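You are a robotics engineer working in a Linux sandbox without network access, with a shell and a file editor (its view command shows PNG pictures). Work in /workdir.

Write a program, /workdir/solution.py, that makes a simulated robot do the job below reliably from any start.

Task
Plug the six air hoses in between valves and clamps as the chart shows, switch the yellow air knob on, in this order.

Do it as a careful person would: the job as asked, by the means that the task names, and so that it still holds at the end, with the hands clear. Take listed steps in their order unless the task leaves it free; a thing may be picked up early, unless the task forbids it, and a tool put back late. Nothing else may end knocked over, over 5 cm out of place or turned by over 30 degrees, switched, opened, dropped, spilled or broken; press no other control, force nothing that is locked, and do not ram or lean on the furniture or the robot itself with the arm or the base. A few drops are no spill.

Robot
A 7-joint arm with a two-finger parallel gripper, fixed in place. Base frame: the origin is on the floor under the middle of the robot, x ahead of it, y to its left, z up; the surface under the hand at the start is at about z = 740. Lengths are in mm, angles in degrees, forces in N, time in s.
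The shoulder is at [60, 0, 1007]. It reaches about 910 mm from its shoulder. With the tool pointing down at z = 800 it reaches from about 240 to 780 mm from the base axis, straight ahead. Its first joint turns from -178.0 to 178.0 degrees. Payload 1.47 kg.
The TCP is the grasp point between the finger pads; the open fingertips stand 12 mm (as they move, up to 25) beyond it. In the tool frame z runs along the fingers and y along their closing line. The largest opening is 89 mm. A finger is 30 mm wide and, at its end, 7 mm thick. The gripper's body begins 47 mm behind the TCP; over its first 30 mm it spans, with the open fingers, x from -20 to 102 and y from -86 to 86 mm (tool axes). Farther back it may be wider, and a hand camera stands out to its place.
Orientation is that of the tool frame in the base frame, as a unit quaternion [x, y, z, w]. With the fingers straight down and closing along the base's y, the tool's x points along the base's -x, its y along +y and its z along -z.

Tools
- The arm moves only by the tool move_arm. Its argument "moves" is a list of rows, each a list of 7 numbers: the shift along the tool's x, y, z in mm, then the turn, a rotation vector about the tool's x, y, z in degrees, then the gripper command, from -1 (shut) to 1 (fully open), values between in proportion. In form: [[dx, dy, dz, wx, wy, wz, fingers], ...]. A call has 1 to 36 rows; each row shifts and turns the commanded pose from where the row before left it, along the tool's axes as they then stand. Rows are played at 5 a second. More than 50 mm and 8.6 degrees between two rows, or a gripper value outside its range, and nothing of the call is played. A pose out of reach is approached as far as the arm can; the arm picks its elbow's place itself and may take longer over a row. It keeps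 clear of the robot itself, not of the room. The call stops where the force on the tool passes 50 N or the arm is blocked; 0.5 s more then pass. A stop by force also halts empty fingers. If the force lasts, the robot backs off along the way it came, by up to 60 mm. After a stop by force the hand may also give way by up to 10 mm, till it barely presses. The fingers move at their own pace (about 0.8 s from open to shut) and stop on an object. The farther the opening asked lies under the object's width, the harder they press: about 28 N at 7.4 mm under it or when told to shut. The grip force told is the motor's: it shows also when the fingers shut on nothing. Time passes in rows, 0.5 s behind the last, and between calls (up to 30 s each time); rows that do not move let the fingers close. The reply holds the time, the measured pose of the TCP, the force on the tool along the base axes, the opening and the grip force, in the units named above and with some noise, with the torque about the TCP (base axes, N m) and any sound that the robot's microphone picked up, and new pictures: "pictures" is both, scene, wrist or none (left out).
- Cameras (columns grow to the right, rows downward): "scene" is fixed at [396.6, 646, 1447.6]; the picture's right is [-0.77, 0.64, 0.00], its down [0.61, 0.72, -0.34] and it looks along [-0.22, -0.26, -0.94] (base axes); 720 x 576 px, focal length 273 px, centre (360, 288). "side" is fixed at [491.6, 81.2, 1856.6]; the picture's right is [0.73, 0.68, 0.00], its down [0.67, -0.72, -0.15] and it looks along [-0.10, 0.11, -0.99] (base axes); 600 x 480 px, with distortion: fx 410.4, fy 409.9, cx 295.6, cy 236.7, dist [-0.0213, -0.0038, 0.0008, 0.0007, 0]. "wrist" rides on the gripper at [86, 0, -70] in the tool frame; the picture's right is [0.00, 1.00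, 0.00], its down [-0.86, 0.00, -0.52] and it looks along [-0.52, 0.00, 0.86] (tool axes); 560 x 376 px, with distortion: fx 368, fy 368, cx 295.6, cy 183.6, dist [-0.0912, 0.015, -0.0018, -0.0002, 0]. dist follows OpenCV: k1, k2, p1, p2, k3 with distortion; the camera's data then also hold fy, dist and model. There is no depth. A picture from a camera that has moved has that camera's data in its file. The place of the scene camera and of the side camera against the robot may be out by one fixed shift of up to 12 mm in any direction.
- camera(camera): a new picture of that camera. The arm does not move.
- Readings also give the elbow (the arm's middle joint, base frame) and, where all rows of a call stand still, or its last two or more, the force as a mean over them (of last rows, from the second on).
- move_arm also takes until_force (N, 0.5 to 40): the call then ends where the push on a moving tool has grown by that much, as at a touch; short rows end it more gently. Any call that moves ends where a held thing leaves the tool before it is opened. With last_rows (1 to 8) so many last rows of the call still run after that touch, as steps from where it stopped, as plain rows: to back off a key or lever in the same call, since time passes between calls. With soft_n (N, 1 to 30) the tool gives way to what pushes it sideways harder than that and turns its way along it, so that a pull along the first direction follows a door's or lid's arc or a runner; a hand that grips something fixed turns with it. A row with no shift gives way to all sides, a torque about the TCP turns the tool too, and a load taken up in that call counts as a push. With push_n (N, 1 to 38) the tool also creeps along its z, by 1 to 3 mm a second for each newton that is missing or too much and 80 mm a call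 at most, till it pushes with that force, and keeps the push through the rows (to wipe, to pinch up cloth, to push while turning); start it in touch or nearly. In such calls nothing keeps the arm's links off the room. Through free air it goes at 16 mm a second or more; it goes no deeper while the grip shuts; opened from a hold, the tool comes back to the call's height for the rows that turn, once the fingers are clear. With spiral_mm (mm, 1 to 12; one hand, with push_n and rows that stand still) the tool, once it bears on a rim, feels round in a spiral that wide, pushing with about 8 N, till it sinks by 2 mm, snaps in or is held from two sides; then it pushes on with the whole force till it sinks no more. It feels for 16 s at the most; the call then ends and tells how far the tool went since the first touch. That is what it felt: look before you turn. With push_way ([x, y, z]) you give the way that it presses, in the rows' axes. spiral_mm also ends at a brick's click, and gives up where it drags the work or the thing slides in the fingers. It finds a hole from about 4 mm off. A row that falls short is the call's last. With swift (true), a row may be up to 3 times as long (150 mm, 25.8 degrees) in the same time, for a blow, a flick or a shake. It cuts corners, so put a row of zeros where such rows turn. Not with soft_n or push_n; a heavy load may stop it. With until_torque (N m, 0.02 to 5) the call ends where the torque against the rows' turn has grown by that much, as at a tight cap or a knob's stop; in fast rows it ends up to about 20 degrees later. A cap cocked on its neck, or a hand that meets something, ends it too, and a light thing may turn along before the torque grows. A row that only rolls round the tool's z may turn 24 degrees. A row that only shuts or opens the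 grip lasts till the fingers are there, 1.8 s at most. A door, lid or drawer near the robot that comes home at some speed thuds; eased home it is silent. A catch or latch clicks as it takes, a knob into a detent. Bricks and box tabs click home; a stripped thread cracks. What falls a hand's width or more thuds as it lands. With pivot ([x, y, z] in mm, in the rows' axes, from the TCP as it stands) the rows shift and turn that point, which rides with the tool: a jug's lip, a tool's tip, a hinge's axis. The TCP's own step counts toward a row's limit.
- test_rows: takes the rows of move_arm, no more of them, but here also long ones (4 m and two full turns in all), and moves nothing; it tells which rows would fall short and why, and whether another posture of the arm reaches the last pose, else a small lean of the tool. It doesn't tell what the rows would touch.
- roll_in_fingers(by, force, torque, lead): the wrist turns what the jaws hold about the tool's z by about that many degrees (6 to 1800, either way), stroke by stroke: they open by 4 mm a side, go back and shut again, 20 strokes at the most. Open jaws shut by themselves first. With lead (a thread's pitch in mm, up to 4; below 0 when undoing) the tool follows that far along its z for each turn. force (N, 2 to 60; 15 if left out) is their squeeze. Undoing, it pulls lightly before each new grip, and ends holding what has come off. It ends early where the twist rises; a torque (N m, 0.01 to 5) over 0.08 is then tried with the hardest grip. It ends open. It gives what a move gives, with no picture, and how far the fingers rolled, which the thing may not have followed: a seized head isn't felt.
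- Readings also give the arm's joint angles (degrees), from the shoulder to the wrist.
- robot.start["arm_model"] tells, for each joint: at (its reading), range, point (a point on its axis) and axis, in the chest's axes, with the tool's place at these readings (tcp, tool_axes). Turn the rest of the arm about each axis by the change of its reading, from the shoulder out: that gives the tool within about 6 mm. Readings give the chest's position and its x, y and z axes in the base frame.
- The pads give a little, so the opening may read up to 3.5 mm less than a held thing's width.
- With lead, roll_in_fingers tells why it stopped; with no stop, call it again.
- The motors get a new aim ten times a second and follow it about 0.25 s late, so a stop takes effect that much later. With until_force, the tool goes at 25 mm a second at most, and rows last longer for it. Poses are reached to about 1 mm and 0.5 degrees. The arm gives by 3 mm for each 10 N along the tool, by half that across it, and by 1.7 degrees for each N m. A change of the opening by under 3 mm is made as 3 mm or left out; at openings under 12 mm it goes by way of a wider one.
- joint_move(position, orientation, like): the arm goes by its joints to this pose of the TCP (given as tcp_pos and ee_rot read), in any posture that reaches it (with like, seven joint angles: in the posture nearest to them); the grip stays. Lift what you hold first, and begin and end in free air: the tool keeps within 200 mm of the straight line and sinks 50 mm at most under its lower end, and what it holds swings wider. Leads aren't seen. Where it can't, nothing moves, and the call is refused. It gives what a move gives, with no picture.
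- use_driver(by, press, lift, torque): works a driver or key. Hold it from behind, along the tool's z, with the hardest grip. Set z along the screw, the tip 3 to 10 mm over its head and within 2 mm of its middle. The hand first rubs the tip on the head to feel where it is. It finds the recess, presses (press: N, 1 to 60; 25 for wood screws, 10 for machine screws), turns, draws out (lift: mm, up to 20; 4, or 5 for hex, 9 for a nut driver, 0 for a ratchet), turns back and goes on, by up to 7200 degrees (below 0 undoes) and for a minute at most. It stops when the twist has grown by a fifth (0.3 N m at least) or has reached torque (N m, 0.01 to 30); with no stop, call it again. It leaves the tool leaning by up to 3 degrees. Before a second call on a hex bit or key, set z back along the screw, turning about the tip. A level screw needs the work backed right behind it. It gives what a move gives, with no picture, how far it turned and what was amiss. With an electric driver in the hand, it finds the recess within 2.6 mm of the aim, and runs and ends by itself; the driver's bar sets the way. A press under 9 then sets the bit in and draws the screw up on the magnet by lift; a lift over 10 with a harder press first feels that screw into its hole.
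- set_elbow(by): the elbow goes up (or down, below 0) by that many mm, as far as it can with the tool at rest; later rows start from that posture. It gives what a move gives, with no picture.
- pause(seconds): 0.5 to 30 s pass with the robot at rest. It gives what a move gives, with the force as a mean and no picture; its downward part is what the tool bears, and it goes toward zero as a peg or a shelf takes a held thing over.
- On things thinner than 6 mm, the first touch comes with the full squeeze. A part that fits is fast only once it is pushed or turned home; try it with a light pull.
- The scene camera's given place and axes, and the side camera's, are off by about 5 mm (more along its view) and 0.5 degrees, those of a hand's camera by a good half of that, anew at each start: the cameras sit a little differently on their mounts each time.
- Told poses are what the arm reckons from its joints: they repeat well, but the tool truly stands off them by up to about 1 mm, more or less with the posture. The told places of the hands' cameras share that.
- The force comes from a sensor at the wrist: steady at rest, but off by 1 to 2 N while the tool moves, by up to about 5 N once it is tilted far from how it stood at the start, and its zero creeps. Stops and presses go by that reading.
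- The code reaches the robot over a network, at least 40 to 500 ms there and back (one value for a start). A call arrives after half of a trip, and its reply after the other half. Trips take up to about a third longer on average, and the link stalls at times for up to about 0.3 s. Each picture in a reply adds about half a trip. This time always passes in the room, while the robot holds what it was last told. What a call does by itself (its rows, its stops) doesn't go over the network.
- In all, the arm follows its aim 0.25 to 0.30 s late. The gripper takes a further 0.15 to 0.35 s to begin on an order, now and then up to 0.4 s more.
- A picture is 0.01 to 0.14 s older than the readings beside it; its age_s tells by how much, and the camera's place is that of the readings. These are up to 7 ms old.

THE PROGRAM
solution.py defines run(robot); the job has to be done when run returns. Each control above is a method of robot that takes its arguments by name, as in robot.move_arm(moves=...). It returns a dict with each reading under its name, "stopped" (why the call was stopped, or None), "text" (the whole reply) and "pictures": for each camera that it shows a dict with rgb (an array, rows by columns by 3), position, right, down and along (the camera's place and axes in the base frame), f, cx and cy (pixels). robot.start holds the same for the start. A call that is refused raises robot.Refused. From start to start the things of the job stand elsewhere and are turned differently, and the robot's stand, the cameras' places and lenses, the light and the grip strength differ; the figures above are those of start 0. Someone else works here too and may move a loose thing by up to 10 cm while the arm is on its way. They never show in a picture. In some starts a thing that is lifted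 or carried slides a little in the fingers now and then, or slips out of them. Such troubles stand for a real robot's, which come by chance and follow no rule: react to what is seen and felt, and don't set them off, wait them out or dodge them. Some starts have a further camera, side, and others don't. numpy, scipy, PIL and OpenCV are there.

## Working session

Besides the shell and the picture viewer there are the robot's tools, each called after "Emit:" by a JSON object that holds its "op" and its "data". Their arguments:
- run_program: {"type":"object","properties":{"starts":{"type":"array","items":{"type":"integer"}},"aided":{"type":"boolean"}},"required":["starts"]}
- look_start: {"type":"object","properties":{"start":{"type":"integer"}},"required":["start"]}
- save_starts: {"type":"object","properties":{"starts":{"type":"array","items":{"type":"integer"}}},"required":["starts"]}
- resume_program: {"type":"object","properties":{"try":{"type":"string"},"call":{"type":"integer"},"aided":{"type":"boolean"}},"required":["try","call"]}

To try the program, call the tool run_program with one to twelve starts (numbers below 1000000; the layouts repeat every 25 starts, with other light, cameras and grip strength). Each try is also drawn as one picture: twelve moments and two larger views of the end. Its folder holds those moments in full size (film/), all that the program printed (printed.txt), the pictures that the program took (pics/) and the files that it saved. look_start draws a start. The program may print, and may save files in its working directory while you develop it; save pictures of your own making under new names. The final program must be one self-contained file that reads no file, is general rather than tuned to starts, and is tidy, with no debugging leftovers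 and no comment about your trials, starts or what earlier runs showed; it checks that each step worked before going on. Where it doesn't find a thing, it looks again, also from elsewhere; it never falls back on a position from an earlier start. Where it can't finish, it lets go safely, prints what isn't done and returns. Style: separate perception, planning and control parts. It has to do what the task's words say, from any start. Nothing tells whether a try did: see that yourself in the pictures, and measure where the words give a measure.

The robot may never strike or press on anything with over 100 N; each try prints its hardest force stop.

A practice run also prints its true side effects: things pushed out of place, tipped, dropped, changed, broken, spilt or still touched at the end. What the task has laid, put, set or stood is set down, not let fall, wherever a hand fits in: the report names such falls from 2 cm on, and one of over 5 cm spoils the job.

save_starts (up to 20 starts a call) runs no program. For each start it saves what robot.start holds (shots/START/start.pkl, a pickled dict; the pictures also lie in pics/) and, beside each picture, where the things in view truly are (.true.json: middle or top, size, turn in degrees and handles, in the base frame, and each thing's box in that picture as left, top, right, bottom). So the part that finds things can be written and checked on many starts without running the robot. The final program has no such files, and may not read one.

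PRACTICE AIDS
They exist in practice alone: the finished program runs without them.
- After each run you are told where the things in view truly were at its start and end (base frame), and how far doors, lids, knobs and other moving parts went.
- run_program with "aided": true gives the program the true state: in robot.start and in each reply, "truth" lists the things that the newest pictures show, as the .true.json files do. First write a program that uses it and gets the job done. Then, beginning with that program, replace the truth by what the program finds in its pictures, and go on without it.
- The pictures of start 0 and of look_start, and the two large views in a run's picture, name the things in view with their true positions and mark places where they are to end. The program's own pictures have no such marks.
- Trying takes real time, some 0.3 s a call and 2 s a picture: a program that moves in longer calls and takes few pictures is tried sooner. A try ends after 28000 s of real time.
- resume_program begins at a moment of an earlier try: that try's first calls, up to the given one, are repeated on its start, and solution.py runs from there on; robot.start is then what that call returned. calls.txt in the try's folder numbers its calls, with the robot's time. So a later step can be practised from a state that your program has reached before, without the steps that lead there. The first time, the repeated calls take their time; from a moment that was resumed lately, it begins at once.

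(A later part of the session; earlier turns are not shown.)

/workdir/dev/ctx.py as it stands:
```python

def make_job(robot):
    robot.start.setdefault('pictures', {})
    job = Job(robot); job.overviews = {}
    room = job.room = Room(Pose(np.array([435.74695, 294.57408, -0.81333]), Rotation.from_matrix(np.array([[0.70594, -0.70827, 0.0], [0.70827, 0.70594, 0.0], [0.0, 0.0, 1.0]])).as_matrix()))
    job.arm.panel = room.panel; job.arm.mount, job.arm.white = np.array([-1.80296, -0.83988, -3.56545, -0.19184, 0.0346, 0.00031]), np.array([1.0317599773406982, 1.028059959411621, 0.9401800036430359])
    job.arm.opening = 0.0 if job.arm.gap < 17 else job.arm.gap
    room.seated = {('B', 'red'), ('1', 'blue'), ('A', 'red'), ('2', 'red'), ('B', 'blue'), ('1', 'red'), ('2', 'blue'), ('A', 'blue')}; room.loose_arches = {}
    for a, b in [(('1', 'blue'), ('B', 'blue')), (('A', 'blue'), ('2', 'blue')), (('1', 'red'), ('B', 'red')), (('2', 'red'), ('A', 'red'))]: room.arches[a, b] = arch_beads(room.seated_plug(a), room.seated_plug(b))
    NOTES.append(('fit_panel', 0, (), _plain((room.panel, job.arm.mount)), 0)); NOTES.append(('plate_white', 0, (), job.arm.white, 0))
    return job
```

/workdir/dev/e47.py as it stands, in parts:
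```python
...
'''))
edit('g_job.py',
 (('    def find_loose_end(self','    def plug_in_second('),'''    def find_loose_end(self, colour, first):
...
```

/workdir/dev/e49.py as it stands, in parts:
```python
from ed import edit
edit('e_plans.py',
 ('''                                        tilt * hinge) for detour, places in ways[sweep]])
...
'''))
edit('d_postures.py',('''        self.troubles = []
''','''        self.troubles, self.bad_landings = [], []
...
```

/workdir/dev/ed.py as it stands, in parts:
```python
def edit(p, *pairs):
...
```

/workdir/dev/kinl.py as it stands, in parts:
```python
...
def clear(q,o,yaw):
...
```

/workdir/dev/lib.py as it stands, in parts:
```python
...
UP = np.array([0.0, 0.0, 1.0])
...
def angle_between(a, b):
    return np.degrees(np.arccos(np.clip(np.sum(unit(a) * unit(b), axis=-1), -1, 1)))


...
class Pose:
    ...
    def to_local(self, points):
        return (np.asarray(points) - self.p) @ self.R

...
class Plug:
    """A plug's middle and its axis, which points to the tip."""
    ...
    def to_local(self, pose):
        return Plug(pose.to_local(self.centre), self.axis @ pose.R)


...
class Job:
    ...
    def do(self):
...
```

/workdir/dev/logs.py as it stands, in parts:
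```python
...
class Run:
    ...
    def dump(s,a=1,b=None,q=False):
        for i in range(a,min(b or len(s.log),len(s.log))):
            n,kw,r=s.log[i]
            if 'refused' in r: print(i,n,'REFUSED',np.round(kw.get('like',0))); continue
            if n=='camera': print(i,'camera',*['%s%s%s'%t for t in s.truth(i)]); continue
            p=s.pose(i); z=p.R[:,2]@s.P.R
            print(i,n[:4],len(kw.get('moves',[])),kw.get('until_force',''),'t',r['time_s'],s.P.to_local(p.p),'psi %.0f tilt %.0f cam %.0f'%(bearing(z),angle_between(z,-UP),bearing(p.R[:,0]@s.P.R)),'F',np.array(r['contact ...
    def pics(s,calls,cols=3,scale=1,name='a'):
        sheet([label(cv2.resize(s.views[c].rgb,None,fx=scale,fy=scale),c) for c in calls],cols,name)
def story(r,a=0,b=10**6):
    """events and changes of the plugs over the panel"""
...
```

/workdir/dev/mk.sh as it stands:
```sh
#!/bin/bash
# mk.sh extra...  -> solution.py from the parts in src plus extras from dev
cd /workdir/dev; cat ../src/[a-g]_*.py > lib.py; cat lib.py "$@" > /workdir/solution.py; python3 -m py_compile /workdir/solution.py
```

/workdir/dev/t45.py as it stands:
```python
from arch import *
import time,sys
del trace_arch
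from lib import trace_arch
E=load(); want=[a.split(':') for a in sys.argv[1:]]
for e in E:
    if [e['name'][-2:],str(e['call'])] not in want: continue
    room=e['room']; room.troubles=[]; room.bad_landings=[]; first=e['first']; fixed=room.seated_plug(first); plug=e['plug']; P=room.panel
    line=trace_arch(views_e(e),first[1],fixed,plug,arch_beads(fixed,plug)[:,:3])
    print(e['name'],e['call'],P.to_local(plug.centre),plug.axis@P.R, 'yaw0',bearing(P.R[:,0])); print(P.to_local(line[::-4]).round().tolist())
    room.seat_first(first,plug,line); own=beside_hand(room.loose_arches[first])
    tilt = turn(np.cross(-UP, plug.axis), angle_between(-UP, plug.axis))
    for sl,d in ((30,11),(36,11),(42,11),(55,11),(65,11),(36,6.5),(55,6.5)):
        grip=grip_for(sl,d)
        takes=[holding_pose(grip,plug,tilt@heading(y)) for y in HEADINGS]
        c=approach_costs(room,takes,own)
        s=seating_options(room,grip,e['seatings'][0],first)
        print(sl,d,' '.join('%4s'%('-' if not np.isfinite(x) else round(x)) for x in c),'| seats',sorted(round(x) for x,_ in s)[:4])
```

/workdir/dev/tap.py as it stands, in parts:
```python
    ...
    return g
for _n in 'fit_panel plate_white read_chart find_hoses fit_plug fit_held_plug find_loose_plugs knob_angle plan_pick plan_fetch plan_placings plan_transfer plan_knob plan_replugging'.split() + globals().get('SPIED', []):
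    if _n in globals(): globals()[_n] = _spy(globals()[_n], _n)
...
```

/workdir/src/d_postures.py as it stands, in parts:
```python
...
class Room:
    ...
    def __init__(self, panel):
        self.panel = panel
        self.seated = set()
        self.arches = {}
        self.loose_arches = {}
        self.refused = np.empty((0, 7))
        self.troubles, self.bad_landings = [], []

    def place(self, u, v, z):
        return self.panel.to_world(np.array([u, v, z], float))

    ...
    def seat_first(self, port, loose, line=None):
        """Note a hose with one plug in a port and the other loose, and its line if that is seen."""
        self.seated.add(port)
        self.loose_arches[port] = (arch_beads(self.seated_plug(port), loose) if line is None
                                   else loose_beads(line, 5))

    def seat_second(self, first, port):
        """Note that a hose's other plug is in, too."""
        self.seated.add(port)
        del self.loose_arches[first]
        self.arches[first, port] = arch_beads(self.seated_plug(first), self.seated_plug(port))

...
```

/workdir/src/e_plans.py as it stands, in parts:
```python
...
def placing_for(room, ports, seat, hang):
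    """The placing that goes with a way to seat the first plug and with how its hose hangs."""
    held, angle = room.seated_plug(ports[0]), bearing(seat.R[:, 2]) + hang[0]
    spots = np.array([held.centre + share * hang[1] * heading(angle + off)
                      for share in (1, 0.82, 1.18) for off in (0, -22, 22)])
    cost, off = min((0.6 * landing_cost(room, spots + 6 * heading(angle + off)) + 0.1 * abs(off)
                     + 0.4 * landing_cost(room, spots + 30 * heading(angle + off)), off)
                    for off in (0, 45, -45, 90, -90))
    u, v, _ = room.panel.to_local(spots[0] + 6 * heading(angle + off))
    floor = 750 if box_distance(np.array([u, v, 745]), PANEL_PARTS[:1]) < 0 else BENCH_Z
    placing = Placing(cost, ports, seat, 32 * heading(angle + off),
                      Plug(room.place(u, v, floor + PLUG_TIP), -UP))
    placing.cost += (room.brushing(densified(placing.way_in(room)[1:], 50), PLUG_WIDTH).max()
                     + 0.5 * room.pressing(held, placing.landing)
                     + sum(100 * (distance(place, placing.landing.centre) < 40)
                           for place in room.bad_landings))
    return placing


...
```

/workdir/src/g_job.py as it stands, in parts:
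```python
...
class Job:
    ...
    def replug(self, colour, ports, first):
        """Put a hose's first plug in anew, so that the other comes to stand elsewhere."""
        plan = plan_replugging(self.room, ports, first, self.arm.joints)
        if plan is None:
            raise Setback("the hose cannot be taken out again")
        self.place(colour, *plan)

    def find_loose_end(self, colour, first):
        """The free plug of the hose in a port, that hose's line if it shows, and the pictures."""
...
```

```bash
cat /tmp/bash_jobs.1000/68151b3d7366/stdout; cd /workdir/dev; cat > e50.py <<'EOF'
from ed import edit
edit('e_plans.py',('room.bad_landings','room.tried_landings'))
edit('d_postures.py',('self.bad_landings','self.tried_landings'),
 ('''        del self.loose_arches[first]
''','''        self.tried_landings.clear()
        del self.loose_arches[first]
'''))
edit('g_job.py',('''        self.place(colour, *plan)
''','''        self.place(colour, *plan)
        self.room.tried_landings.append(plan[1].landing.centre)
'''))
EOF
python3 e50.py; ./mk.sh tap.py; sed -i 's/bad_landings/tried_landings/' t44.py t45.py t46.py; cat resume.py x1.py
```

```text
034_start26 357 [89.1 89.  11.   0.   3.7 42. ] the plug does not lie well in 
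037_start46 472 [302.5 238.4  10.8  10.    3.7  52. ] ok
037_start49 515 [290.3 184.4  11.   18.    3.1  52. ] ok
037_start52 611 [135.  142.2  11.   16.    3.8  52. ] ok
038_start60 540 [272.4 181.1  11.   10.    3.2  52. ] ok
038_start63 606 [333.3 472.6  -6.   18.    3.9  52. ] the loose plug is not where it
038_start63 666 [468.4 400.3  10.5 120.1   7.3  30. ] the loose plug is not where it
038_start66 433 [ 64.2 101.9  10.8  75.6   3.4  52. ] the loose plug is not where it
038_start66 461 [98.7 65.2 11.  75.2  3.6 42. ] the loose plug is not where it
038_start66 528 [71.6 60.4 11.  75.   3.3 42. ] the fingers shut to 0 mm inste
038_start66 595 [65.3 57.8  8.1 60.   3.3 42. ] the loose plug is not where it
038_start66 621 [75.9 61.6 10.8 75.   3.3 42. ] the plug did not go home
038_start66 723 [104.1  65.6  10.8  75.2   3.3  42. ] the loose plug is not where it
038_start66 780 [ 75.  240.1  -1.   90.2   4.2  36. ] the fingers shut to 0 mm inste
[[ 58.9  58.3   7.7   0.    3.   36. ]
 [ 68.7  68.8  10.8   0.    3.3  42. ]
 [ 88.4  87.   11.    0.    3.7  42. ]
 [100.5  99.5  11.   16.    4.6  42. ]
 [170.6 178.1  11.   75.4   7.5  46.5]]
034_start17 502 [165.4 100.7  11.   15.    3.4  42. ] ok
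034_start26 314 no plan 999
034_start32 472 [154.7 174.5  11.   16.    7.9  52. ] ok
034_start35 483 [291.6 183.5  11.   18.    3.   52. ] ok
034_start38 503 [278.5 192.7  10.8  10.    4.5  52. ] ok
037_start40 510 [999.  448.3  -5.7  -1.    5.8  36. ] the loose plug stands where it
037_start41 55 [109.3 103.   10.9  75.    3.3  42. ] the fingers shut to 5 mm inste
037_start45 124 [102.2 102.1  11.    0.   16.3  42. ] the arm fell short
038_start63 567 no plan 999
038_start64 499 [288.  190.6  11.   18.    3.1  52. ] ok
038_start66 444 [80.4 67.  11.  60.   3.  42. ] the fingers shut to 5 mm inste
038_start66 544 [71.8 62.2 10.5 75.   3.5 42. ] the fingers shut to 5 mm inste
038_start66 608 [74.3 61.3  9.  75.   3.8 42. ] the loose plug is not where it
038_start66 710 [71.3 73.3 11.  75.   3.3 42. ] the loose plug is not where it
038_start66 737 [999.   68.2  10.9  -1.    3.3  42. ] the loose plug stands where it
038_start66 795 [100.7  69.6  11.  120.1   3.3  42. ] the loose plug is not where it
[[ 64.9  65.2   7.8   0.    2.9  36. ]
 [ 77.5  74.8  10.8   0.    3.3  42. ]
 [101.2  97.9  11.    0.    3.8  42. ]
 [130.9 115.8  11.   18.    5.8  42. ]
 [234.4 190.4  11.  114.8  16.6  42. ]]
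# resume.py run call  -> ctx.py with make_job(robot) holding the state of that moment
import sys
from logs import *
r=Run(sys.argv[1]); call=int(sys.argv[2])
rooms=[(n[1],a) for n in r.notes for a in n[2] if isinstance(a,Room)]
before=[x for x in rooms if x[0]<=call+1]; room=max(before or rooms[:1],key=lambda x:x[0])[1]
seated=set(room.seated)
for n in r.of('seat_plug'):
    if n[4]<=call+1 and n[3] is None: seated.add(n[2][2])
L=lambda x: 'None' if x is None else 'np.array(%s)'%np.round(x,5).tolist()
open('ctx.py','w').write(f'''
def make_job(robot):
    robot.start.setdefault('pictures', {{}})
    job = Job(robot); job.overviews = {{}}
    room = job.room = Room(Pose({L(r.P.p)}, Rotation.from_matrix({L(r.P.R)}).as_matrix()))
    job.arm.panel = room.panel; job.arm.mount, job.arm.white = {L(r.mount)}, {L(r.white)}
    job.arm.opening = 0.0 if job.arm.gap < 17 else job.arm.gap
    room.seated = {seated!r}; room.loose_arches = {{{', '.join('%r: %s'%(k,L(v)) for k,v in room.loose_arches.items())}}}
    for a, b in {list(room.arches)!r}: room.arches[a, b] = arch_beads(room.seated_plug(a), room.seated_plug(b))
    NOTES.append(('fit_panel', 0, (), _plain((room.panel, job.arm.mount)), 0)); NOTES.append(('plate_white', 0, (), job.arm.white, 0))
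    return job
''')
print('seated',seated)
def run(robot):
    job = make_job(robot); job.half_of = lambda colour: 1
    job.last_seen['blue'] = [np.array([190., 480, 748])]
    hoses, plugs = job.survey_bench('blue')
    job.nudge('blue', hoses, -1)
    placings = plan_placings(job.room, (('3', 'blue'), ('C', 'blue')), BENCH_GRIP, USUAL_HANGS, job.arm.joints)
    job.choose_take('blue', placings)
```

```bash
cd /workdir/dev; cat > x12.py <<'EOF'
def run(robot):
    job = make_job(robot); job.half_of = lambda colour: 1 if colour == 'blue' else -1
    room = job.room
    for port in sorted(room.seated):
        if port not in room.loose_arches and not any(port in k for k in room.arches):
            room.seat_first(port, Plug(room.place(*LANDING), -UP))
    job.find_panel = lambda: None
    job.find_chart = lambda: {'1': 'B', '2': 'A', '3': 'C'}
    try:
        job.do(); print('Done')
    except Setback as s: print('gave up', s)
EOF
python3 resume.py 038_start66 426; echo "LANDING=(30,-190,763)" >> ctx.py; sed -i "s/'fit_panel plate_white/'trace_arch fit_panel plate_white/" tap.py; ./mk.sh ctx.py x12.py tap.py; sed -n 425,429p ../runs/038_start66/calls.txt
```

```text
seated {('1', 'red'), ('B', 'red'), ('A', 'blue'), ('2', 'blue'), ('2', 'red'), ('A', 'red'), ('1', 'blue'), ('C', 'blue'), ('B', 'blue')}
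425 929.8 s camera
426 933.4 s joint_move
427 933.6 s camera
428 936.2 s joint_move
429 936.4 s camera
```

Emit:
{"op": "resume_program", "data": {"try": "038_start66", "call": 426, "aided": true}}

```text
start 66: the program ran to its end; ended at 1360 s after 195 calls; force stops 0; side effects: none; picture: runs/039_start66/film.png
truly, at the start (base frame, mm): blue air hose middle [63.0, 528.0, 744.0]; blue hose plug middle [135.0, 438.0, 748.0], turned -73.0 degrees; blue hose plug middle [167.0, 478.0, 748.0], turned 6.0 degrees; blue air hose middle [173.0, 669.0, 744.0]; blue hose plug middle [223.0, 565.0, 748.0], turned -86.0 degrees; blue hose plug middle [263.0, 597.0, 748.0], turned 6.0 degrees; blue air hose middle [256.0, 654.0, 744.0]; blue hose plug middle [324.0, 556.0, 748.0], turned 33.0 degrees; blue hose plug middle [335.0, 607.0, 748.0], turned 46.0 degrees; red air hose middle [646.0, 28.0, 744.0]; red hose plug middle [545.0, 86.0, 748.0], turned 3.0 degrees; red hose plug middle [581.0, 124.0, 748.0], turned -84.0 degrees; red air hose middle [740.0, 119.0, 744.0]; red hose plug middle [627.0, 144.0, 748.0], turned 21.0 degrees; red hose plug middle [649.0, 191.0, 748.0], turned -66.0 degrees; red air hose middle [822.0, 213.0, 744.0]
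truly, at the end (base frame, mm): blue air hose middle [436.0, 390.0, 904.0]; blue hose plug middle [460.0, 389.0, 797.0], turned -27.0 degrees; blue hose plug middle [380.0, 377.0, 799.0], turned 58.0 degrees; blue air hose middle [410.0, 413.0, 895.0]; blue hose plug middle [414.0, 343.0, 799.0], turned 66.0 degrees; blue hose plug middle [381.0, 468.0, 797.0], turned 31.0 degrees; blue air hose middle [514.0, 107.0, 747.0]; blue hose plug middle [496.0, -5.0, 747.0], turned -165.0 degrees; blue hose plug middle [581.0, 21.0, 748.0], turned -128.0 degrees; red air hose middle [436.0, 385.0, 891.0]; red hose plug middle [509.0, 438.0, 797.0], turned 127.0 degrees; red hose plug middle [353.0, 350.0, 802.0], turned 126.0 degrees; red air hose middle [407.0, 421.0, 894.0]; red hose plug middle [387.0, 317.0, 799.0], turned -44.0 degrees; red hose plug middle [430.0, 518.0, 797.0], turned -77.0 degrees; red air hose middle [503.0, 329.0, 894.0]
Setback at the air knob: the fingers met something
Setback at the air knob: the fingers met something
Setback at the air knob: the arm was stopped: stopped in row 4: the force on the tool changed by as much as was asked; the commanded pose now lies on the row's line, as far along as the tool got
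Done
real 850 cpu 30 robot 1360 calls 196
```

```bash
cd /workdir/dev; python3 - <<'EOF'
from logs import *
r=Run('039_start66')
story(r)
for n in r.notes:
    if n[0] in('find_loose_plugs',): print(n[1],'loose',[(round(s,2),r.P.to_local(p.centre).round(),round(angle_between(p.axis,-UP))) for s,p in n[3]])
    if n[0]=='trace_arch': print(n[1],'trace',n[3] is not None)
    if n[0]=='check_plugs': print(n[1],'check',n[3])
r.dump(1,22)
r.pics(sorted(r.views)[:12],4,.6)
EOF
```

```text
0 b(33,-1,798)1 b(-32,47,800)1 b(-32,-1,800)1 b(33,111,798)1 b(34,-112,798)1 r(103,-1,798)2 r(-70,47,803)2 r(-69,0,800)2 r(103,112,798)0 | 1 plug_in_second | 16 b(-32,-48,848)1 | 17 seat_plug 3blue | 18 b(-34,-48,823)2 | 19 b(-32,-48,816)2 | 20 b(-31,-48,812)2 | 21 b(-29,-46,816)2 | 22 b(-28,-47,814)2 | 23 b(-34,-49,816)2 | 24 b(-34,-48,813)2 | 25 b(-32,-47,817)1 | 26 b(-32,-48,812)2 | 29 b(-32,-48,810)2 | 30 b(-33,-49,806)3 | 33 b(-32,-49,801)1 snap | 37 plug_in_first | 40 grasp | 50 set_down | 57 grasp | 72 seat_plug 3red | 88 snap | 92 plug_in_second | 110 seat_plug Cred | 126 snap | 130 check_plugs | 139 switch_on | 149 recover !!the fingers met something | 151 switch_on | 161 recover !!the fingers met something | 162 b(32,-112,798)3 | 163 b(34,-112,798)1 | 165 switch_on | 176 click | 178 b(32,-112,798)3 | 179 recover !!the arm was stopped: stopped in row 4: t | 181 b(-33,-50,801)6 | 184 b(32,-112,800)4 | 190 pop, pop | 191 switch_on | 
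8 loose [(np.float32(0.9), array([  17., -217.,  762.]), 27)]
8 trace True
102 loose [(np.float32(0.83), array([-133.,  -31.,  763.]), 8), (np.float32(0.55), array([-73.,  -1., 836.]), 36)]
102 trace True
130 check None
1 join 0  t 937.1 [-142.4 -335.   973.3] psi 40 tilt 23 cam -140 F [-0.8 -0.3 -0.3] gap 28.1   
2 move 1  t 939.0 [-142.4 -334.8  973.3] psi 40 tilt 23 cam -140 F [-0.8 -0.4 -0.4] gap 88.3   
3 camera b[ 33.  -1. 798.]1 b[-32.  47. 800.]1 b[-32.  -1. 800.]1 b[ 33. 111. 798.]1 b[  34. -112.  798.]1 b[  17. -219.  761.]29 r[103.  -1. 798.]2 r[-70.  47. 803.]2 r[-69.  -0. 800.]2 r[103. 112. 798.]0
4 join 0  t 942.6 [ -71.9  -83.5 1033.3] psi -1 tilt 35 cam 60 F [-0.7  0.3 -0.9] gap 88.3   
5 camera b[ 33.  -1. 798.]1 b[-32.  47. 800.]1 b[-32.  -1. 800.]1 b[ 33. 111. 798.]1 b[  34. -112.  798.]1 b[  17. -219.  761.]29 r[103.  -1. 798.]2 r[-70.  47. 803.]2 r[-69.  -0. 800.]2 r[103. 112. 798.]0
6 join 0  t 945.3 [  19.7 -337.5 1033.4] psi 41 tilt 35 cam -21 F [-0.8 -0.1 -0.6] gap 88.3   
7 camera b[ 33.  -1. 798.]1 b[-32.  47. 800.]1 b[-32.  -1. 800.]1 b[ 33. 111. 798.]1 b[  34. -112.  798.]1 b[  17. -219.  761.]29 r[103.  -1. 798.]2 r[-70.  47. 803.]2 r[-69.  -0. 800.]2 r[103. 112. 798.]0
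8 join 0  t 952.5 [ 121.7 -274.8 1262.2] psi 13 tilt 94 cam -77 F [-0.9  0.6 -1.3] gap 88.3   
9 join 0  t 954.6 [ -48.9 -198.6 1055.3] psi -14 tilt 45 cam -145 F [-0.8  0.4 -0.8] gap 88.3   
10 move 1  t 956.3 [ -48.6 -198.7 1055.3] psi -14 tilt 45 cam -145 F [-0.6  0.7 -0.8] gap 28.9   
11 move 9  t 958.8 [ -48.7 -198.9  834.3] psi -14 tilt 45 cam -145 F [-0.9  0.8 -0.8] gap 28.9   
12 camera b[ 33.  -1. 798.]1 b[-32.  47. 800.]1 b[-32.  -1. 800.]1 b[ 33. 111. 798.]1 b[  34. -112.  798.]1 b[  17. -219.  761.]29 r[103.  -1. 798.]2 r[-70.  47. 803.]2 r[-69.  -0. 800.]2 r[103. 112. 798.]0
13 move 3  t 960.6 [ -21.4 -204.8  806.9] psi -14 tilt 46 cam -144 F [-0.6  0.4 -0.9] gap 28.9   
14 move 8 4 t 962.9 [  -0.7 -211.1  785.3] psi -13 tilt 46 cam -144 F [-0.6  0.6 -1. ] gap 28.9   
15 move 1  t 964.4 [  -0.7 -211.1  785.4] psi -13 tilt 46 cam -143 F [-0.6  0.5 -1. ] gap 14.3   
16 move 18 6 t 977.2 [-46.  -55.9 873.7] psi 30 tilt 42 cam -150 F [-1.  -0.3 -0.9] gap 14.3   
17 camera b[ 33.  -1. 798.]1 b[-32.  47. 800.]1 b[-32.  -1. 800.]1 b[ 33. 111. 798.]1 b[  34. -112.  798.]1 b[-32. -48. 848.]1 r[103.  -1. 798.]2 r[-70.  47. 803.]2 r[-69.  -0. 800.]2 r[103. 112. 798.]0
18 move 2  t 978.6 [-47.5 -56.1 848.3] psi 30 tilt 41 cam -149 F [-0.9  0.1 -0.8] gap 14.3   
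19 move 1  t 979.5 [-45.3 -55.2 842.4] psi 30 tilt 41 cam -149 F [-1.4 -0.  -1.2] gap 14.3   
20 move 19 3 t 983.0 [-45.7 -55.6 837.3] psi 30 tilt 41 cam -149 F [-1.1  0.2  0. ] gap 14.3  stopped in row 14: the force on the tool changed by as much  
21 move 2  t 984.1 [-43.  -54.3 842.3] psi 31 tilt 41 cam -149 F [-1.1 -0.5 -0.7] gap 14.3   
```

View /workdir/tmp/a.png

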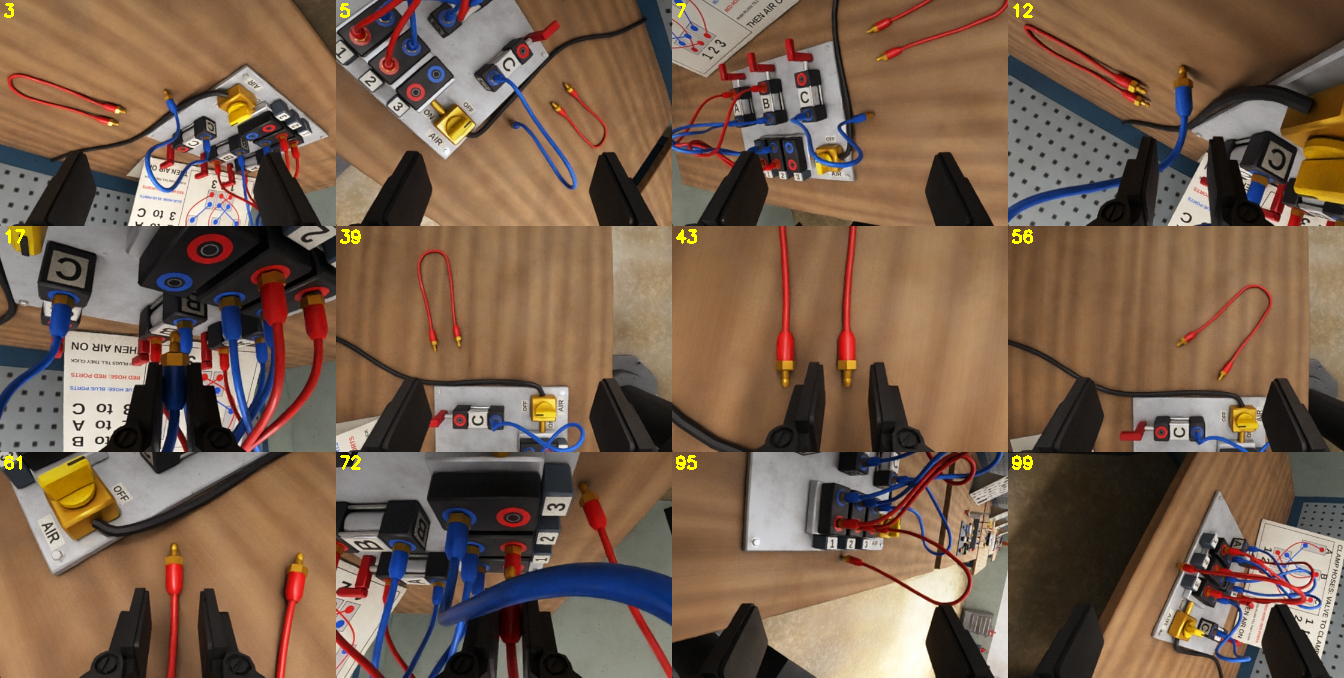

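```bash
cd /workdir; ls; ls src dev; wc -l src/*.py; cat dev/mk.sh
```

```text
__pycache__
dev
pics
runs
shots
solution.py
src
src_030
src_034
src_038
start0
tmp
dev:
arch.py
arch2.py
arch3.py
base.py
boxes.py
calib.py
coarse.pkl
coarse.py
ctx.py
e1.py
e2.py
e3.py
e4.py
e40.py
e41.py
e42.py
e43.py
e44.py
e45.py
e46.py
e47.py
e48.py
e49.py
e50.py
ed.py
ex.py
fake.py
feas.py
grid.py
grip.py
kin.py
kinl.py
lib.py
logs.py
m.py
mk.sh
mont.py
mont2.py
off0.pkl
p1.py
p2.py
p3.py
prof.py
rect.py
resume.py
show.py
stats.py
survey.py
t1.py
t10.py
t11.py
t12.py
t13.py
t14.py
t15.py
t16.py
t17.py
t18.py
t19.py
t2.py
t20.py
t21.py
t22.py
t23.py
t24.py
t25.py
t26.py
t27.py
t28.py
t29.py
t3.py
t30.py
t31.py
t32.py
t33.py
t34.py
t35.py
t36.py
t37.py
t38.py
t39.py
t4.py
t40.py
t41.py
t42.py
t43.py
t44.py
t45.py
t46.py
t5.py
t6.py
t7.py
t8.py
t9.py
tap.py
tri.py
unused.py
x1.py
x10.py
x11.py
x12.py
x2.py
x3.py
x4.py
x5.py
x6.py
x7.py
x8.py
x9.py

src:
a_geometry.py
b_views.py
c_things.py
d_postures.py
e_plans.py
f_control.py
g_job.py
   297 src/a_geometry.py
   194 src/b_views.py
   423 src/c_things.py
   362 src/d_postures.py
   534 src/e_plans.py
   239 src/f_control.py
   478 src/g_job.py
  2527 total
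#!/bin/bash
# mk.sh extra...  -> solution.py from the parts in src plus extras from dev
cd /workdir/dev; cat ../src/[a-g]_*.py > lib.py; cat lib.py "$@" > /workdir/solution.py; python3 -m py_compile /workdir/solution.py
```

```bash
cd /workdir; cat src/g_job.py
```

```text
# =================================================================================================
# The job
# =================================================================================================

MOST_TRIES = 14
SURE = 0.72


class Job:
    """The steps of the job, and what is known of how far it has come."""

    def __init__(self, robot):
        self.arm = Arm(robot)
        self.overviews = {name: View(picture) for name, picture in robot.start["pictures"].items()}
        self.room = None
        self.last_seen, self.laid, self.missed = {}, [], []
        self.placings = {}
        self.failures = Counter()
        self.hoses, self.air_on = {}, False

    def look_from(self, poses):
        """A picture from the easiest of some (penalty, pose), or None if none can be reached."""
        for posture in best_viewpoints(self.room, poses, self.arm.joints)[:3]:
            try:
                self.arm.travel_to(self.room, posture)
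            except Refusal:
                continue
            if self.arm.opening < FULL_GAP:
                self.arm.set_fingers(FULL_GAP)
            return self.arm.look()
        return None

    def look_down_at(self, u, v, z, reach, rolls):
        """A picture from above of a place in the panel's frame, turned by one of the rolls."""
        room = self.room
        return self.look_from([
            (tilt + 10 * k, looking_pose(room.place(u, v, z), room.way(0, tilt), reach,
                                         room.way(roll)))
            for k, roll in enumerate(rolls) for tilt in (0, 10, 20, 30)])

    def find_panel(self):
        """Find the panel, and learn from it how the wrist camera is set."""
        guesses = sorted(map(guess_panel, self.overviews.values()), key=lambda guess: -guess[0])
        sweep = [panel_frame(*(500 * heading(angle)), angle) for angle in (0, 45, -45)]
        for guess in [frame for _, frame in guesses] + sweep:
            room = self.room = Room(guess)
            views = [self.look_down_at(20, 0, 790, 380, (-60, 60, -120, 120))]
            if views[0] is None:
                continue
            guess = guess_panel(views[0])[1]
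            if len(find_rings(views[0], guess)) < 6:
                continue
            room.panel = fit_panel(views, guess)[0]
            self.arm.white = plate_white(views[0], room.panel)
            for side in (1, -1):
                views.append(self.look_from([
                    (abs(angle - 90) / 3, looking_pose(room.place(10, 0, 790), room.way(
                        -side * angle, 25), 250, room.way(-side * angle)))
                    for angle in (45, 60, 75, 90)]))
            room.panel, self.arm.mount = fit_panel([view for view in views if view], room.panel)
            self.arm.panel = room.panel
            return
        raise Setback("the panel was not found")

    def find_chart(self):
        """Read from the chart behind the panel which clamp each valve feeds."""
        room = self.room
        for v, reach in ((130, 430), (40, 480), (220, 480), (130, 370)):
            view = self.look_from([
                (0, looking_pose(room.place(250, v, 880), room.way(0, tilt), reach, sense * UP))
                for sense in (1, -1) for tilt in (45, 55)])
            if view and (chart := read_chart(view, room.panel)):
                return chart
        raise Setback("the chart could not be read")

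    def half_of(self, colour):
        """On which side of the panel (1 or -1 along v) the hoses of a colour belong."""
        def tint(side):
            area = level_grid(self.room.panel, np.arange(-200.0, 150, 3),
                              side * np.arange(210.0, 480, 3), LYING_Z)
            return sum(view.sample(view.maps[colour], area).sum()
                       for view in self.overviews.values())

        return max((1, -1), key=tint)

    def loose_hoses(self, colour):
        """How many hoses of a colour are in no port."""
        started = [*self.room.loose_arches, *(ports[0] for ports in self.room.arches)]
        return len(VALVES) - sum(tint == colour for _, tint in started)

    def survey_bench(self, colour):
        """Look for the hoses of a colour beside the panel; returns them and all plugs seen.

        The looks go to where hoses were last, to plugs whose hose is not yet traced, and further.
        """
        room, half = self.room, self.half_of(colour)
        usual = [room.place(u, half * v, LYING_Z) for u, v in (
            (0, 340), (-40, 445), (-130, 355), (130, 355), (0, 255), (0, 535), (0, -340))]
        hoses, plugs, views, seen = [], [], [], []
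        while len(hoses) < min(self.loose_hoses(colour), len(VALVES) if len(seen) < 4 else 1):
            odd = [plug.at(-70) for plug in plugs if not any(plug in hose.plugs for hose in hoses)]
            spots = [spot for spot in odd + self.last_seen.get(colour, []) + usual
                     if all(distance(spot, other) > 55 for other in seen)]
            if not spots:
                break
            seen.append(spots[0])
            u, v, _ = room.panel.to_local(spots[0])
            outward = 1 if v > 0 else -1
            if view := self.look_down_at(u, v - 65 * outward, LYING_Z, 460,
                                         -outward * np.array([90, 70, 110])):
                views.append(view)
                hoses, plugs = find_hoses(views, colour, room.panel)
        return hoses, plugs

    def remember(self, colour, lines):
        """Aim the next looks for a colour's hoses at these lines: at all, then at each."""
        self.last_seen[colour] = [(points.min(axis=0) + points.max(axis=0)) / 2
                                  for points in ([np.vstack(lines), *lines] if lines else [])]

    def look_round(self, place, views, reach=410):
        """Add to some pictures of a place one from another side."""
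        view = self.look_from(side_views(self.room, place, views, reach))
        if not (view or views):
            raise Setback("the camera cannot get a view of the panel")
        return views + [view] if view else views

    def survey_panel(self):
        views = []
        for _ in range(3):
            views = self.look_round(self.room.place(20, 0, 800), views, 440)
        return views

    def find_strays(self, colour, hoses):
        """The loose plugs of a colour on and near the panel that belong to none of these hoses."""
        room, known = self.room, bench_beads([], [plug for hose in hoses for plug in hose.plugs])
        plugs = find_loose_plugs(self.survey_panel(), colour, room.panel, room.seated,
                                 (BENCH_FRONT, 270, -215, 215, 700, 1000))
        return [plug for sureness, plug in plugs
                if sureness > SURE and distance(known[:, :3], plug.centre).min(initial=99) > 12]

    def fetch_stray(self, colour, strays, hoses, plugs):
        """Lay a hose where it can be picked, by one of some plugs; tell if one did."""
        options = [(cost + repeat_cost(take.hose, self.missed) / 5, take, plug)
                   for stray in strays[:4] for cost, take, plug in stray_options(self.room, stray)]
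        return self.fetch(colour, options, hoses, plugs)

    def grasp(self, colour, take):
        """Take hold of a hose and lift it; returns its first plug in the tool's frame."""
        arm, room, plug, pose = self.arm, self.room, take.hose.plugs[0], take.pose
        arm.travel_to(room, take.posture)
        arm.set_fingers(take.opening)
        arm.go(take.lead_in(room)[-1])
        if take.from_bench and take.width == PLUG_WIDTH:
            seen, fit = fit_plug([arm.look()], colour, plug, room.panel, (0.02, 0.02, 5, 0.01, 1))
            if fit < 0.55 or distance(seen.centre, plug.centre) > 8:
                raise Setback("the hose is not where it was seen")
            swing = turn(UP, bearing(seen.axis) - bearing(plug.axis))
            pose = pose.turned(swing, plug.centre).shifted((seen.centre - plug.centre) * [1, 1, 0])
            plug = seen
        try:
            if take.from_bench:
                plug = Plug(plug.centre + arm.settle_on_bench(pose) * UP, plug.axis)
            else:
                arm.reach_round(pose)
            arm.shut_on(take.width)
        except Setback:
            self.missed.append(plug.centre)
            raise
        held = plug.to_local(arm.pose)
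        if take.port:
            arm.pull_out(plug.centre)
            room.unseat(take.port)
        if take.from_bench:
            arm.go(pose.raised(60), take.top, step=22)
        else:
            arm.creep(pose.raised(80), take.top)
        return held

    def set_down(self, way, opening):
        """Lower the held hose through some poses, and let go of it near the last one."""
        arm = self.arm
        arm.go(*way[:-1], step=22)
        arm.feel(way[-1].raised(-4), 3, step=3.5)
        arm.set_fingers(opening)
        arm.go(self.room.above(arm.pose.raised(90)))

    def fetch(self, colour, options, hoses, plugs):
        """Lay a hose where it can be picked, by one of some ways to take it; tell if one did."""
        plan = plan_fetch(self.room, options, bench_beads(hoses, plugs), self.half_of(colour),
                          self.arm.joints)
        if plan:
            take, way, posture = plan
            self.remember(colour, [hose.line for hose in hoses])
            held = self.grasp(colour, take)
            self.arm.travel_to(self.room, posture, held)
            self.set_down(way, take.width + 14)
            laid = held.to_world(way[-1])
            self.laid.append(laid.centre)
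            self.remember(colour, [laid_line(laid, take.hose.side)]
                          + [hose.line for hose in hoses if hose is not take.hose])
        return plan is not None

    def nudge(self, colour, hoses, sense):
        """Push a hose aside, where the fingers fit round none."""
        for hose, way in itertools.product(hoses, (sense, -sense)):
            if plan := plan_nudge(self.room, hose, way, self.arm.joints):
                (_, start, end, out), posture = plan
                self.arm.travel_to(self.room, posture)
                self.arm.set_fingers(0.0)
                self.arm.go(start.raised(30))
                self.arm.creep(start, end)
                self.arm.go(out)
                return
        raise Setback(f"no {colour} hose " + ("can be taken" if hoses else "was found"))

    def choose_take(self, colour, placings):
        """A way to pick a hose for plugging, once one has been moved to allow it where need be."""
        room = self.room
        for moved in range(6):
            hoses, plugs = self.survey_bench(colour)
            if len(hoses) < self.loose_hoses(colour):
                strays = self.find_strays(colour, hoses) or ([] if hoses or moved > 1 else plugs)
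                if self.fetch_stray(colour, strays, hoses, plugs):
                    continue
            beads = bench_beads(hoses, plugs)
            ends = [(cost + repeat_cost(end, self.missed) / 2, end)
                    for cost, end in rated_ends(hoses, placings)]
            suited = [(cost + 80 * (not end.untwisted), end) for cost, end in ends
                      if end.side in placings]
            suited = [(cost, end) for cost, end in suited if cost < 15 + 25 * moved]
            if not hoses:
                suited = [(0.0, stub_hose(plug, side)) for plug in plugs for side in placings]
            if take := plan_pick(room, suited, beads, self.arm.joints):
                self.remember(colour, [hose.line for hose in hoses
                                       if take.hose.plugs[0] not in hose.plugs])
                return take
            options = [(cost * end.untwisted + extra + tangle_cost(end)
                        + repeat_cost(end, self.laid + self.missed), take, stiff)
                       for cost, end in ends
                       for extra, take, stiff in pinch_options(room, end, beads)]
            if not (self.fetch(colour, options, hoses, plugs) or hoses and self.fetch_stray(
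                    colour, self.find_strays(colour, []), hoses, plugs)):
                self.nudge(colour, hoses, (-1) ** moved)
        raise Setback(f"no {colour} hose came to lie so that it can be picked")

    def seat_plug(self, colour, port, grip, seat):
        """Put the plug that is held over its port into it."""
        arm, room = self.arm, self.room
        seen, fit = fit_held_plug(arm.look(), colour, grip, room.panel)
        if fit < 0.5:
            raise Setback("the plug does not lie well in the fingers")
        home = room.seated_plug(port)
        seat = holding_pose(seen, home, leaning(seat))
        seat = arm.enter_port(seat, home.centre)
        snapped = arm.push_home(seat, home.centre)
        deep = arm.pose.p[2] - seat.p[2] < 2
        arm.ease()
        if deep and not snapped and arm.resists(seat.R[:, 1]):
            arm.set_fingers(OPENING)
            seat = holding_pose(FIRM_GRIP, home, leaning(seat))
            arm.reach_round(seat.raised(5))
            arm.shut_on(PLUG_WIDTH)
            snapped = arm.push_home(seat, home.centre)
            arm.ease()
        if not (snapped or deep and arm.resists(UP)):
            raise Setback("the plug did not go home")

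    def withdraw(self):
        """Let go and get into open air, by another way if the hand catches on a hose."""
        arm = self.arm
        arm.set_fingers(max(arm.opening, OPENING))
        if self.room.air_around(arm.joints) > 0:
            return
        start = arm.pose
        for way in plan_exits(self.room, start, arm.opening)[:5]:
            try:
                return arm.creep(*way)
            except Setback:
                passed = [pose for pose in way[:-1] if pose.p[2] < arm.pose.p[2] - 5]
                arm.play(passed[::-1] or way[:1], step=15)
        arm.play([self.room.above(arm.pose.raised(30))], step=15)

    def place(self, colour, take, placing):
        """Take a hose and put its first plug in; if that fails, lay it back on the bench."""
        arm, room = self.arm, self.room
        grip = pinched(self.grasp(colour, take))
        way, first = placing.way_in(room), placing.ports[0]
        try:
            found = best_posture(room, placing.path(room), arm.joints)
            arm.travel_to(room, found[1] if found else placing.posture, grip)
            arm.go(way[1], step=22)
            arm.wait(2)
            arm.go(*way[2:], step=12)
            self.seat_plug(colour, first, grip, placing.seat)
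        except Setback:
            if arm.holding and take.from_bench:
                arm.creep(arm.pose.raised(20), *(pose for pose in way[::-1]
                                                 if pose.p[2] > arm.pose.p[2] + 20))
                if back := best_posture(room, [take.top, take.pose], arm.joints):
                    arm.travel_to(room, back[1], grip)
                    self.set_down([take.pose.raised(30), take.pose], OPENING)
            raise
        room.seat_first(first, placing.landing)
        self.withdraw()

    def plug_in_first(self, colour, ports):
        """Take a hose from the bench and plug it into one of its two ports."""
        state = (ports, frozenset(self.room.seated))
        if state not in self.placings:
            self.placings[state] = plan_placings(self.room, ports, BENCH_GRIP, USUAL_HANGS,
                                                 self.arm.joints)
        if not self.placings[state]:
            raise DeadEnd("the ports cannot be reached")
        take = self.choose_take(colour, self.placings[state])
        self.place(colour, take, self.placings[state][take.hose.side])

    def replug(self, colour, ports, first):
        """Put a hose's first plug in anew, so that the other comes to stand elsewhere."""
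        plan = plan_replugging(self.room, ports, first, self.arm.joints)
        if plan is None:
            raise Setback("the hose cannot be taken out again")
        self.place(colour, *plan)
        self.room.tried_landings.append(plan[1].landing.centre)

    def find_loose_end(self, colour, first):
        """The free plug of the hose in a port, that hose's line if it shows, and the pictures."""
        room, (u, v, _), fixed = self.room, PORTS[first], self.room.seated_plug(first)
        likely = room.loose_arches[first][-1, :3] - PLUG_TIP * UP
        views = self.look_round(likely, self.look_round(likely, []))
        for reach in (190, 250, 320):
            views = self.look_round(likely, views, 410 + max(reach - 210, 0))
            zone = (u - reach, u + reach, v - reach, v + reach, 700, 1000)
            found = find_loose_plugs(views, colour, room.panel, room.seated, zone)
            for _, plug in found:
                line = trace_arch(views, colour, fixed, plug, arch_beads(fixed, plug)[:, :3])
                if line is not None:
                    return plug, line, views
        for sureness, plug in found:
            if sureness > SURE and plug.axis[2] < -0.4:
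                return plug, None, views
        hidden = arch_beads(fixed, hiding_place(room, first))
        room.loose_arches[first] = np.vstack([room.loose_arches[first], hidden[OWN_LEG:]])
        raise DeadEnd("the loose plug was not found")

    def plug_in_second(self, colour, first, port, limit):
        """Take the free plug of a begun hose and put it in; if that fails, carry it back."""
        arm, room = self.arm, self.room
        plug, line, views = self.find_loose_end(colour, first)
        room.seat_first(first, plug, line)
        seatings = second_seatings(room, first, port)
        plan = plan_transfer(room, plug, first, seatings, arm.joints, limit)
        if plan is None:
            raise DeadEnd("the loose plug stands where it cannot be taken")
        arm.travel_to(room, plan.posture)
        arm.set_fingers(OPENING)
        arm.go(backed_off(plan.take), step=25)
        plug, fit = fit_plug(views + [arm.look()], colour, plug, room.panel)
        if fit < 0.55:
            raise Setback("the loose plug is not where it was seen")
        take, carry = holding_pose(plan.grip, plug, plan.take.R[:, 2]), plan.path()[1:-1]
        arm.reach_round(take)
        arm.shut_on(PLUG_WIDTH)
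        grip = pinched(plug.to_local(arm.pose))
        try:
            arm.creep(*carry, plan.seat.raised(50))
            self.seat_plug(colour, port, grip, plan.seat)
        except Setback:
            if arm.holding:
                reached = np.argmin([distance(pose.p, arm.pose.p) for pose in carry])
                arm.play([arm.pose.raised(25), *carry[reached::-1]], step=15, spin=6)
                arm.feel(take.raised(-4), 3, step=3.5)
            raise
        room.seat_second(first, port)
        self.withdraw()

    def recover(self):
        """Set down what the hand may still hold, and get clear."""
        arm = self.arm
        if arm.holding:
            arm.feel(arm.pose.raised(BENCH_Z - arm.pose.p[2]), 3, step=5)
        self.withdraw()

    def attempt(self, name, step, *arguments):
        """Try a step; after a setback get clear, or give up if it has failed too often."""
        try:
            return step(*arguments)
        except Setback as setback:
            print(f"Setback at {name}: {setback}")
            self.failures[name] += 1
            self.room.troubles.append(self.arm.pose)
            self.recover()
            if self.failures[name] >= MOST_TRIES:
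                raise
            return setback

    def connect(self, name, ports):
        """Take a hose's next step, and start it anew if its second plug will not go in."""
        room, colour = self.room, ports[0][1]
        if not room.seated.intersection(ports):
            setback = self.attempt(name, self.plug_in_first, colour, ports)
            if isinstance(setback, DeadEnd):
                raise setback
            return
        first, second = sorted(ports, key=room.seated.__contains__, reverse=True)
        for _ in range(3):
            setback = self.attempt(name, self.plug_in_second, colour, first, second,
                                   320 + 50 * self.failures[name])
            if setback is None or second in room.seated:
                return
            if isinstance(setback, DeadEnd):
                break
        self.attempt(name, self.replug, colour, ports, first)

    def check_plugs(self):
        """Look whether all plugs are still in, and forget those that are not."""
        room, views = self.room, self.survey_panel()
        gone = [port for port in sorted(room.seated)
                if any(shows_no_plug(view, room.seated_plug(port)) for view in views)]
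        for port in gone:
            room.unseat(port)
        if gone:
            raise Setback(f"no plug shows in {gone}")

    def read_knob(self):
        for u, v in ((0, 0), (-30, -30), (30, -30)):
            view = self.look_down_at(KNOB[0] + u, KNOB[1] + v, KNOB[2], 300, (90, 45, 135, 180))
            angle = knob_angle(view, self.room.panel) if view else None
            if angle is not None:
                return angle
        raise Setback("the knob was not seen")

    def switch_on(self):
        """Turn the air knob till its mark is seen to point to on."""
        arm, room = self.arm, self.room
        for _ in range(3):
            angle = self.read_knob()
            if angle > 80:
                return
            plan = plan_knob(room, angle if angle > 8 else 0.0, arm.joints)
            if plan is None:
                raise Setback("the knob cannot be reached")
            poses, posture = plan
            arm.travel_to(room, posture)
            arm.set_fingers(OPENING)
            arm.go(poses[0].raised(40), step=30)
            arm.reach_round(poses[0])
            arm.shut_on(KNOB_WIDTH)
            arm.play(poses[1:], spin=3, until_torque=0.8)
            arm.set_fingers(OPENING)
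            arm.creep(arm.pose.raised(40), room.above(arm.pose.raised(40)))
        raise Setback("the knob did not turn")

    def open_hoses(self):
        """The hoses that are not in yet, one that has been begun first."""
        seated = self.room.seated if self.room else set()
        return sorted((name for name, ports in self.hoses.items() if not seated.issuperset(ports)),
                      key=lambda name: seated.isdisjoint(self.hoses[name]))

    def do(self):
        self.find_panel()
        self.hoses = plan_order(self.find_chart())
        while not self.air_on:
            while names := self.open_hoses():
                self.connect(names[0], self.hoses[names[0]])
                if self.arm.heard("pop") or not self.open_hoses():
                    self.attempt("the check", self.check_plugs)
            self.air_on = self.attempt("the air knob", self.switch_on) is None


def run(robot):
    job = Job(robot)
    try:
        job.do()
        print("Done: six hoses are plugged in and the air is on.")
    except Setback as setback:
        undone = job.open_hoses() if job.hoses else ["all six hoses"]
        print(f"Gave up, as {setback}. Not done: {', '.join(undone + ['the air knob'])}.")
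```

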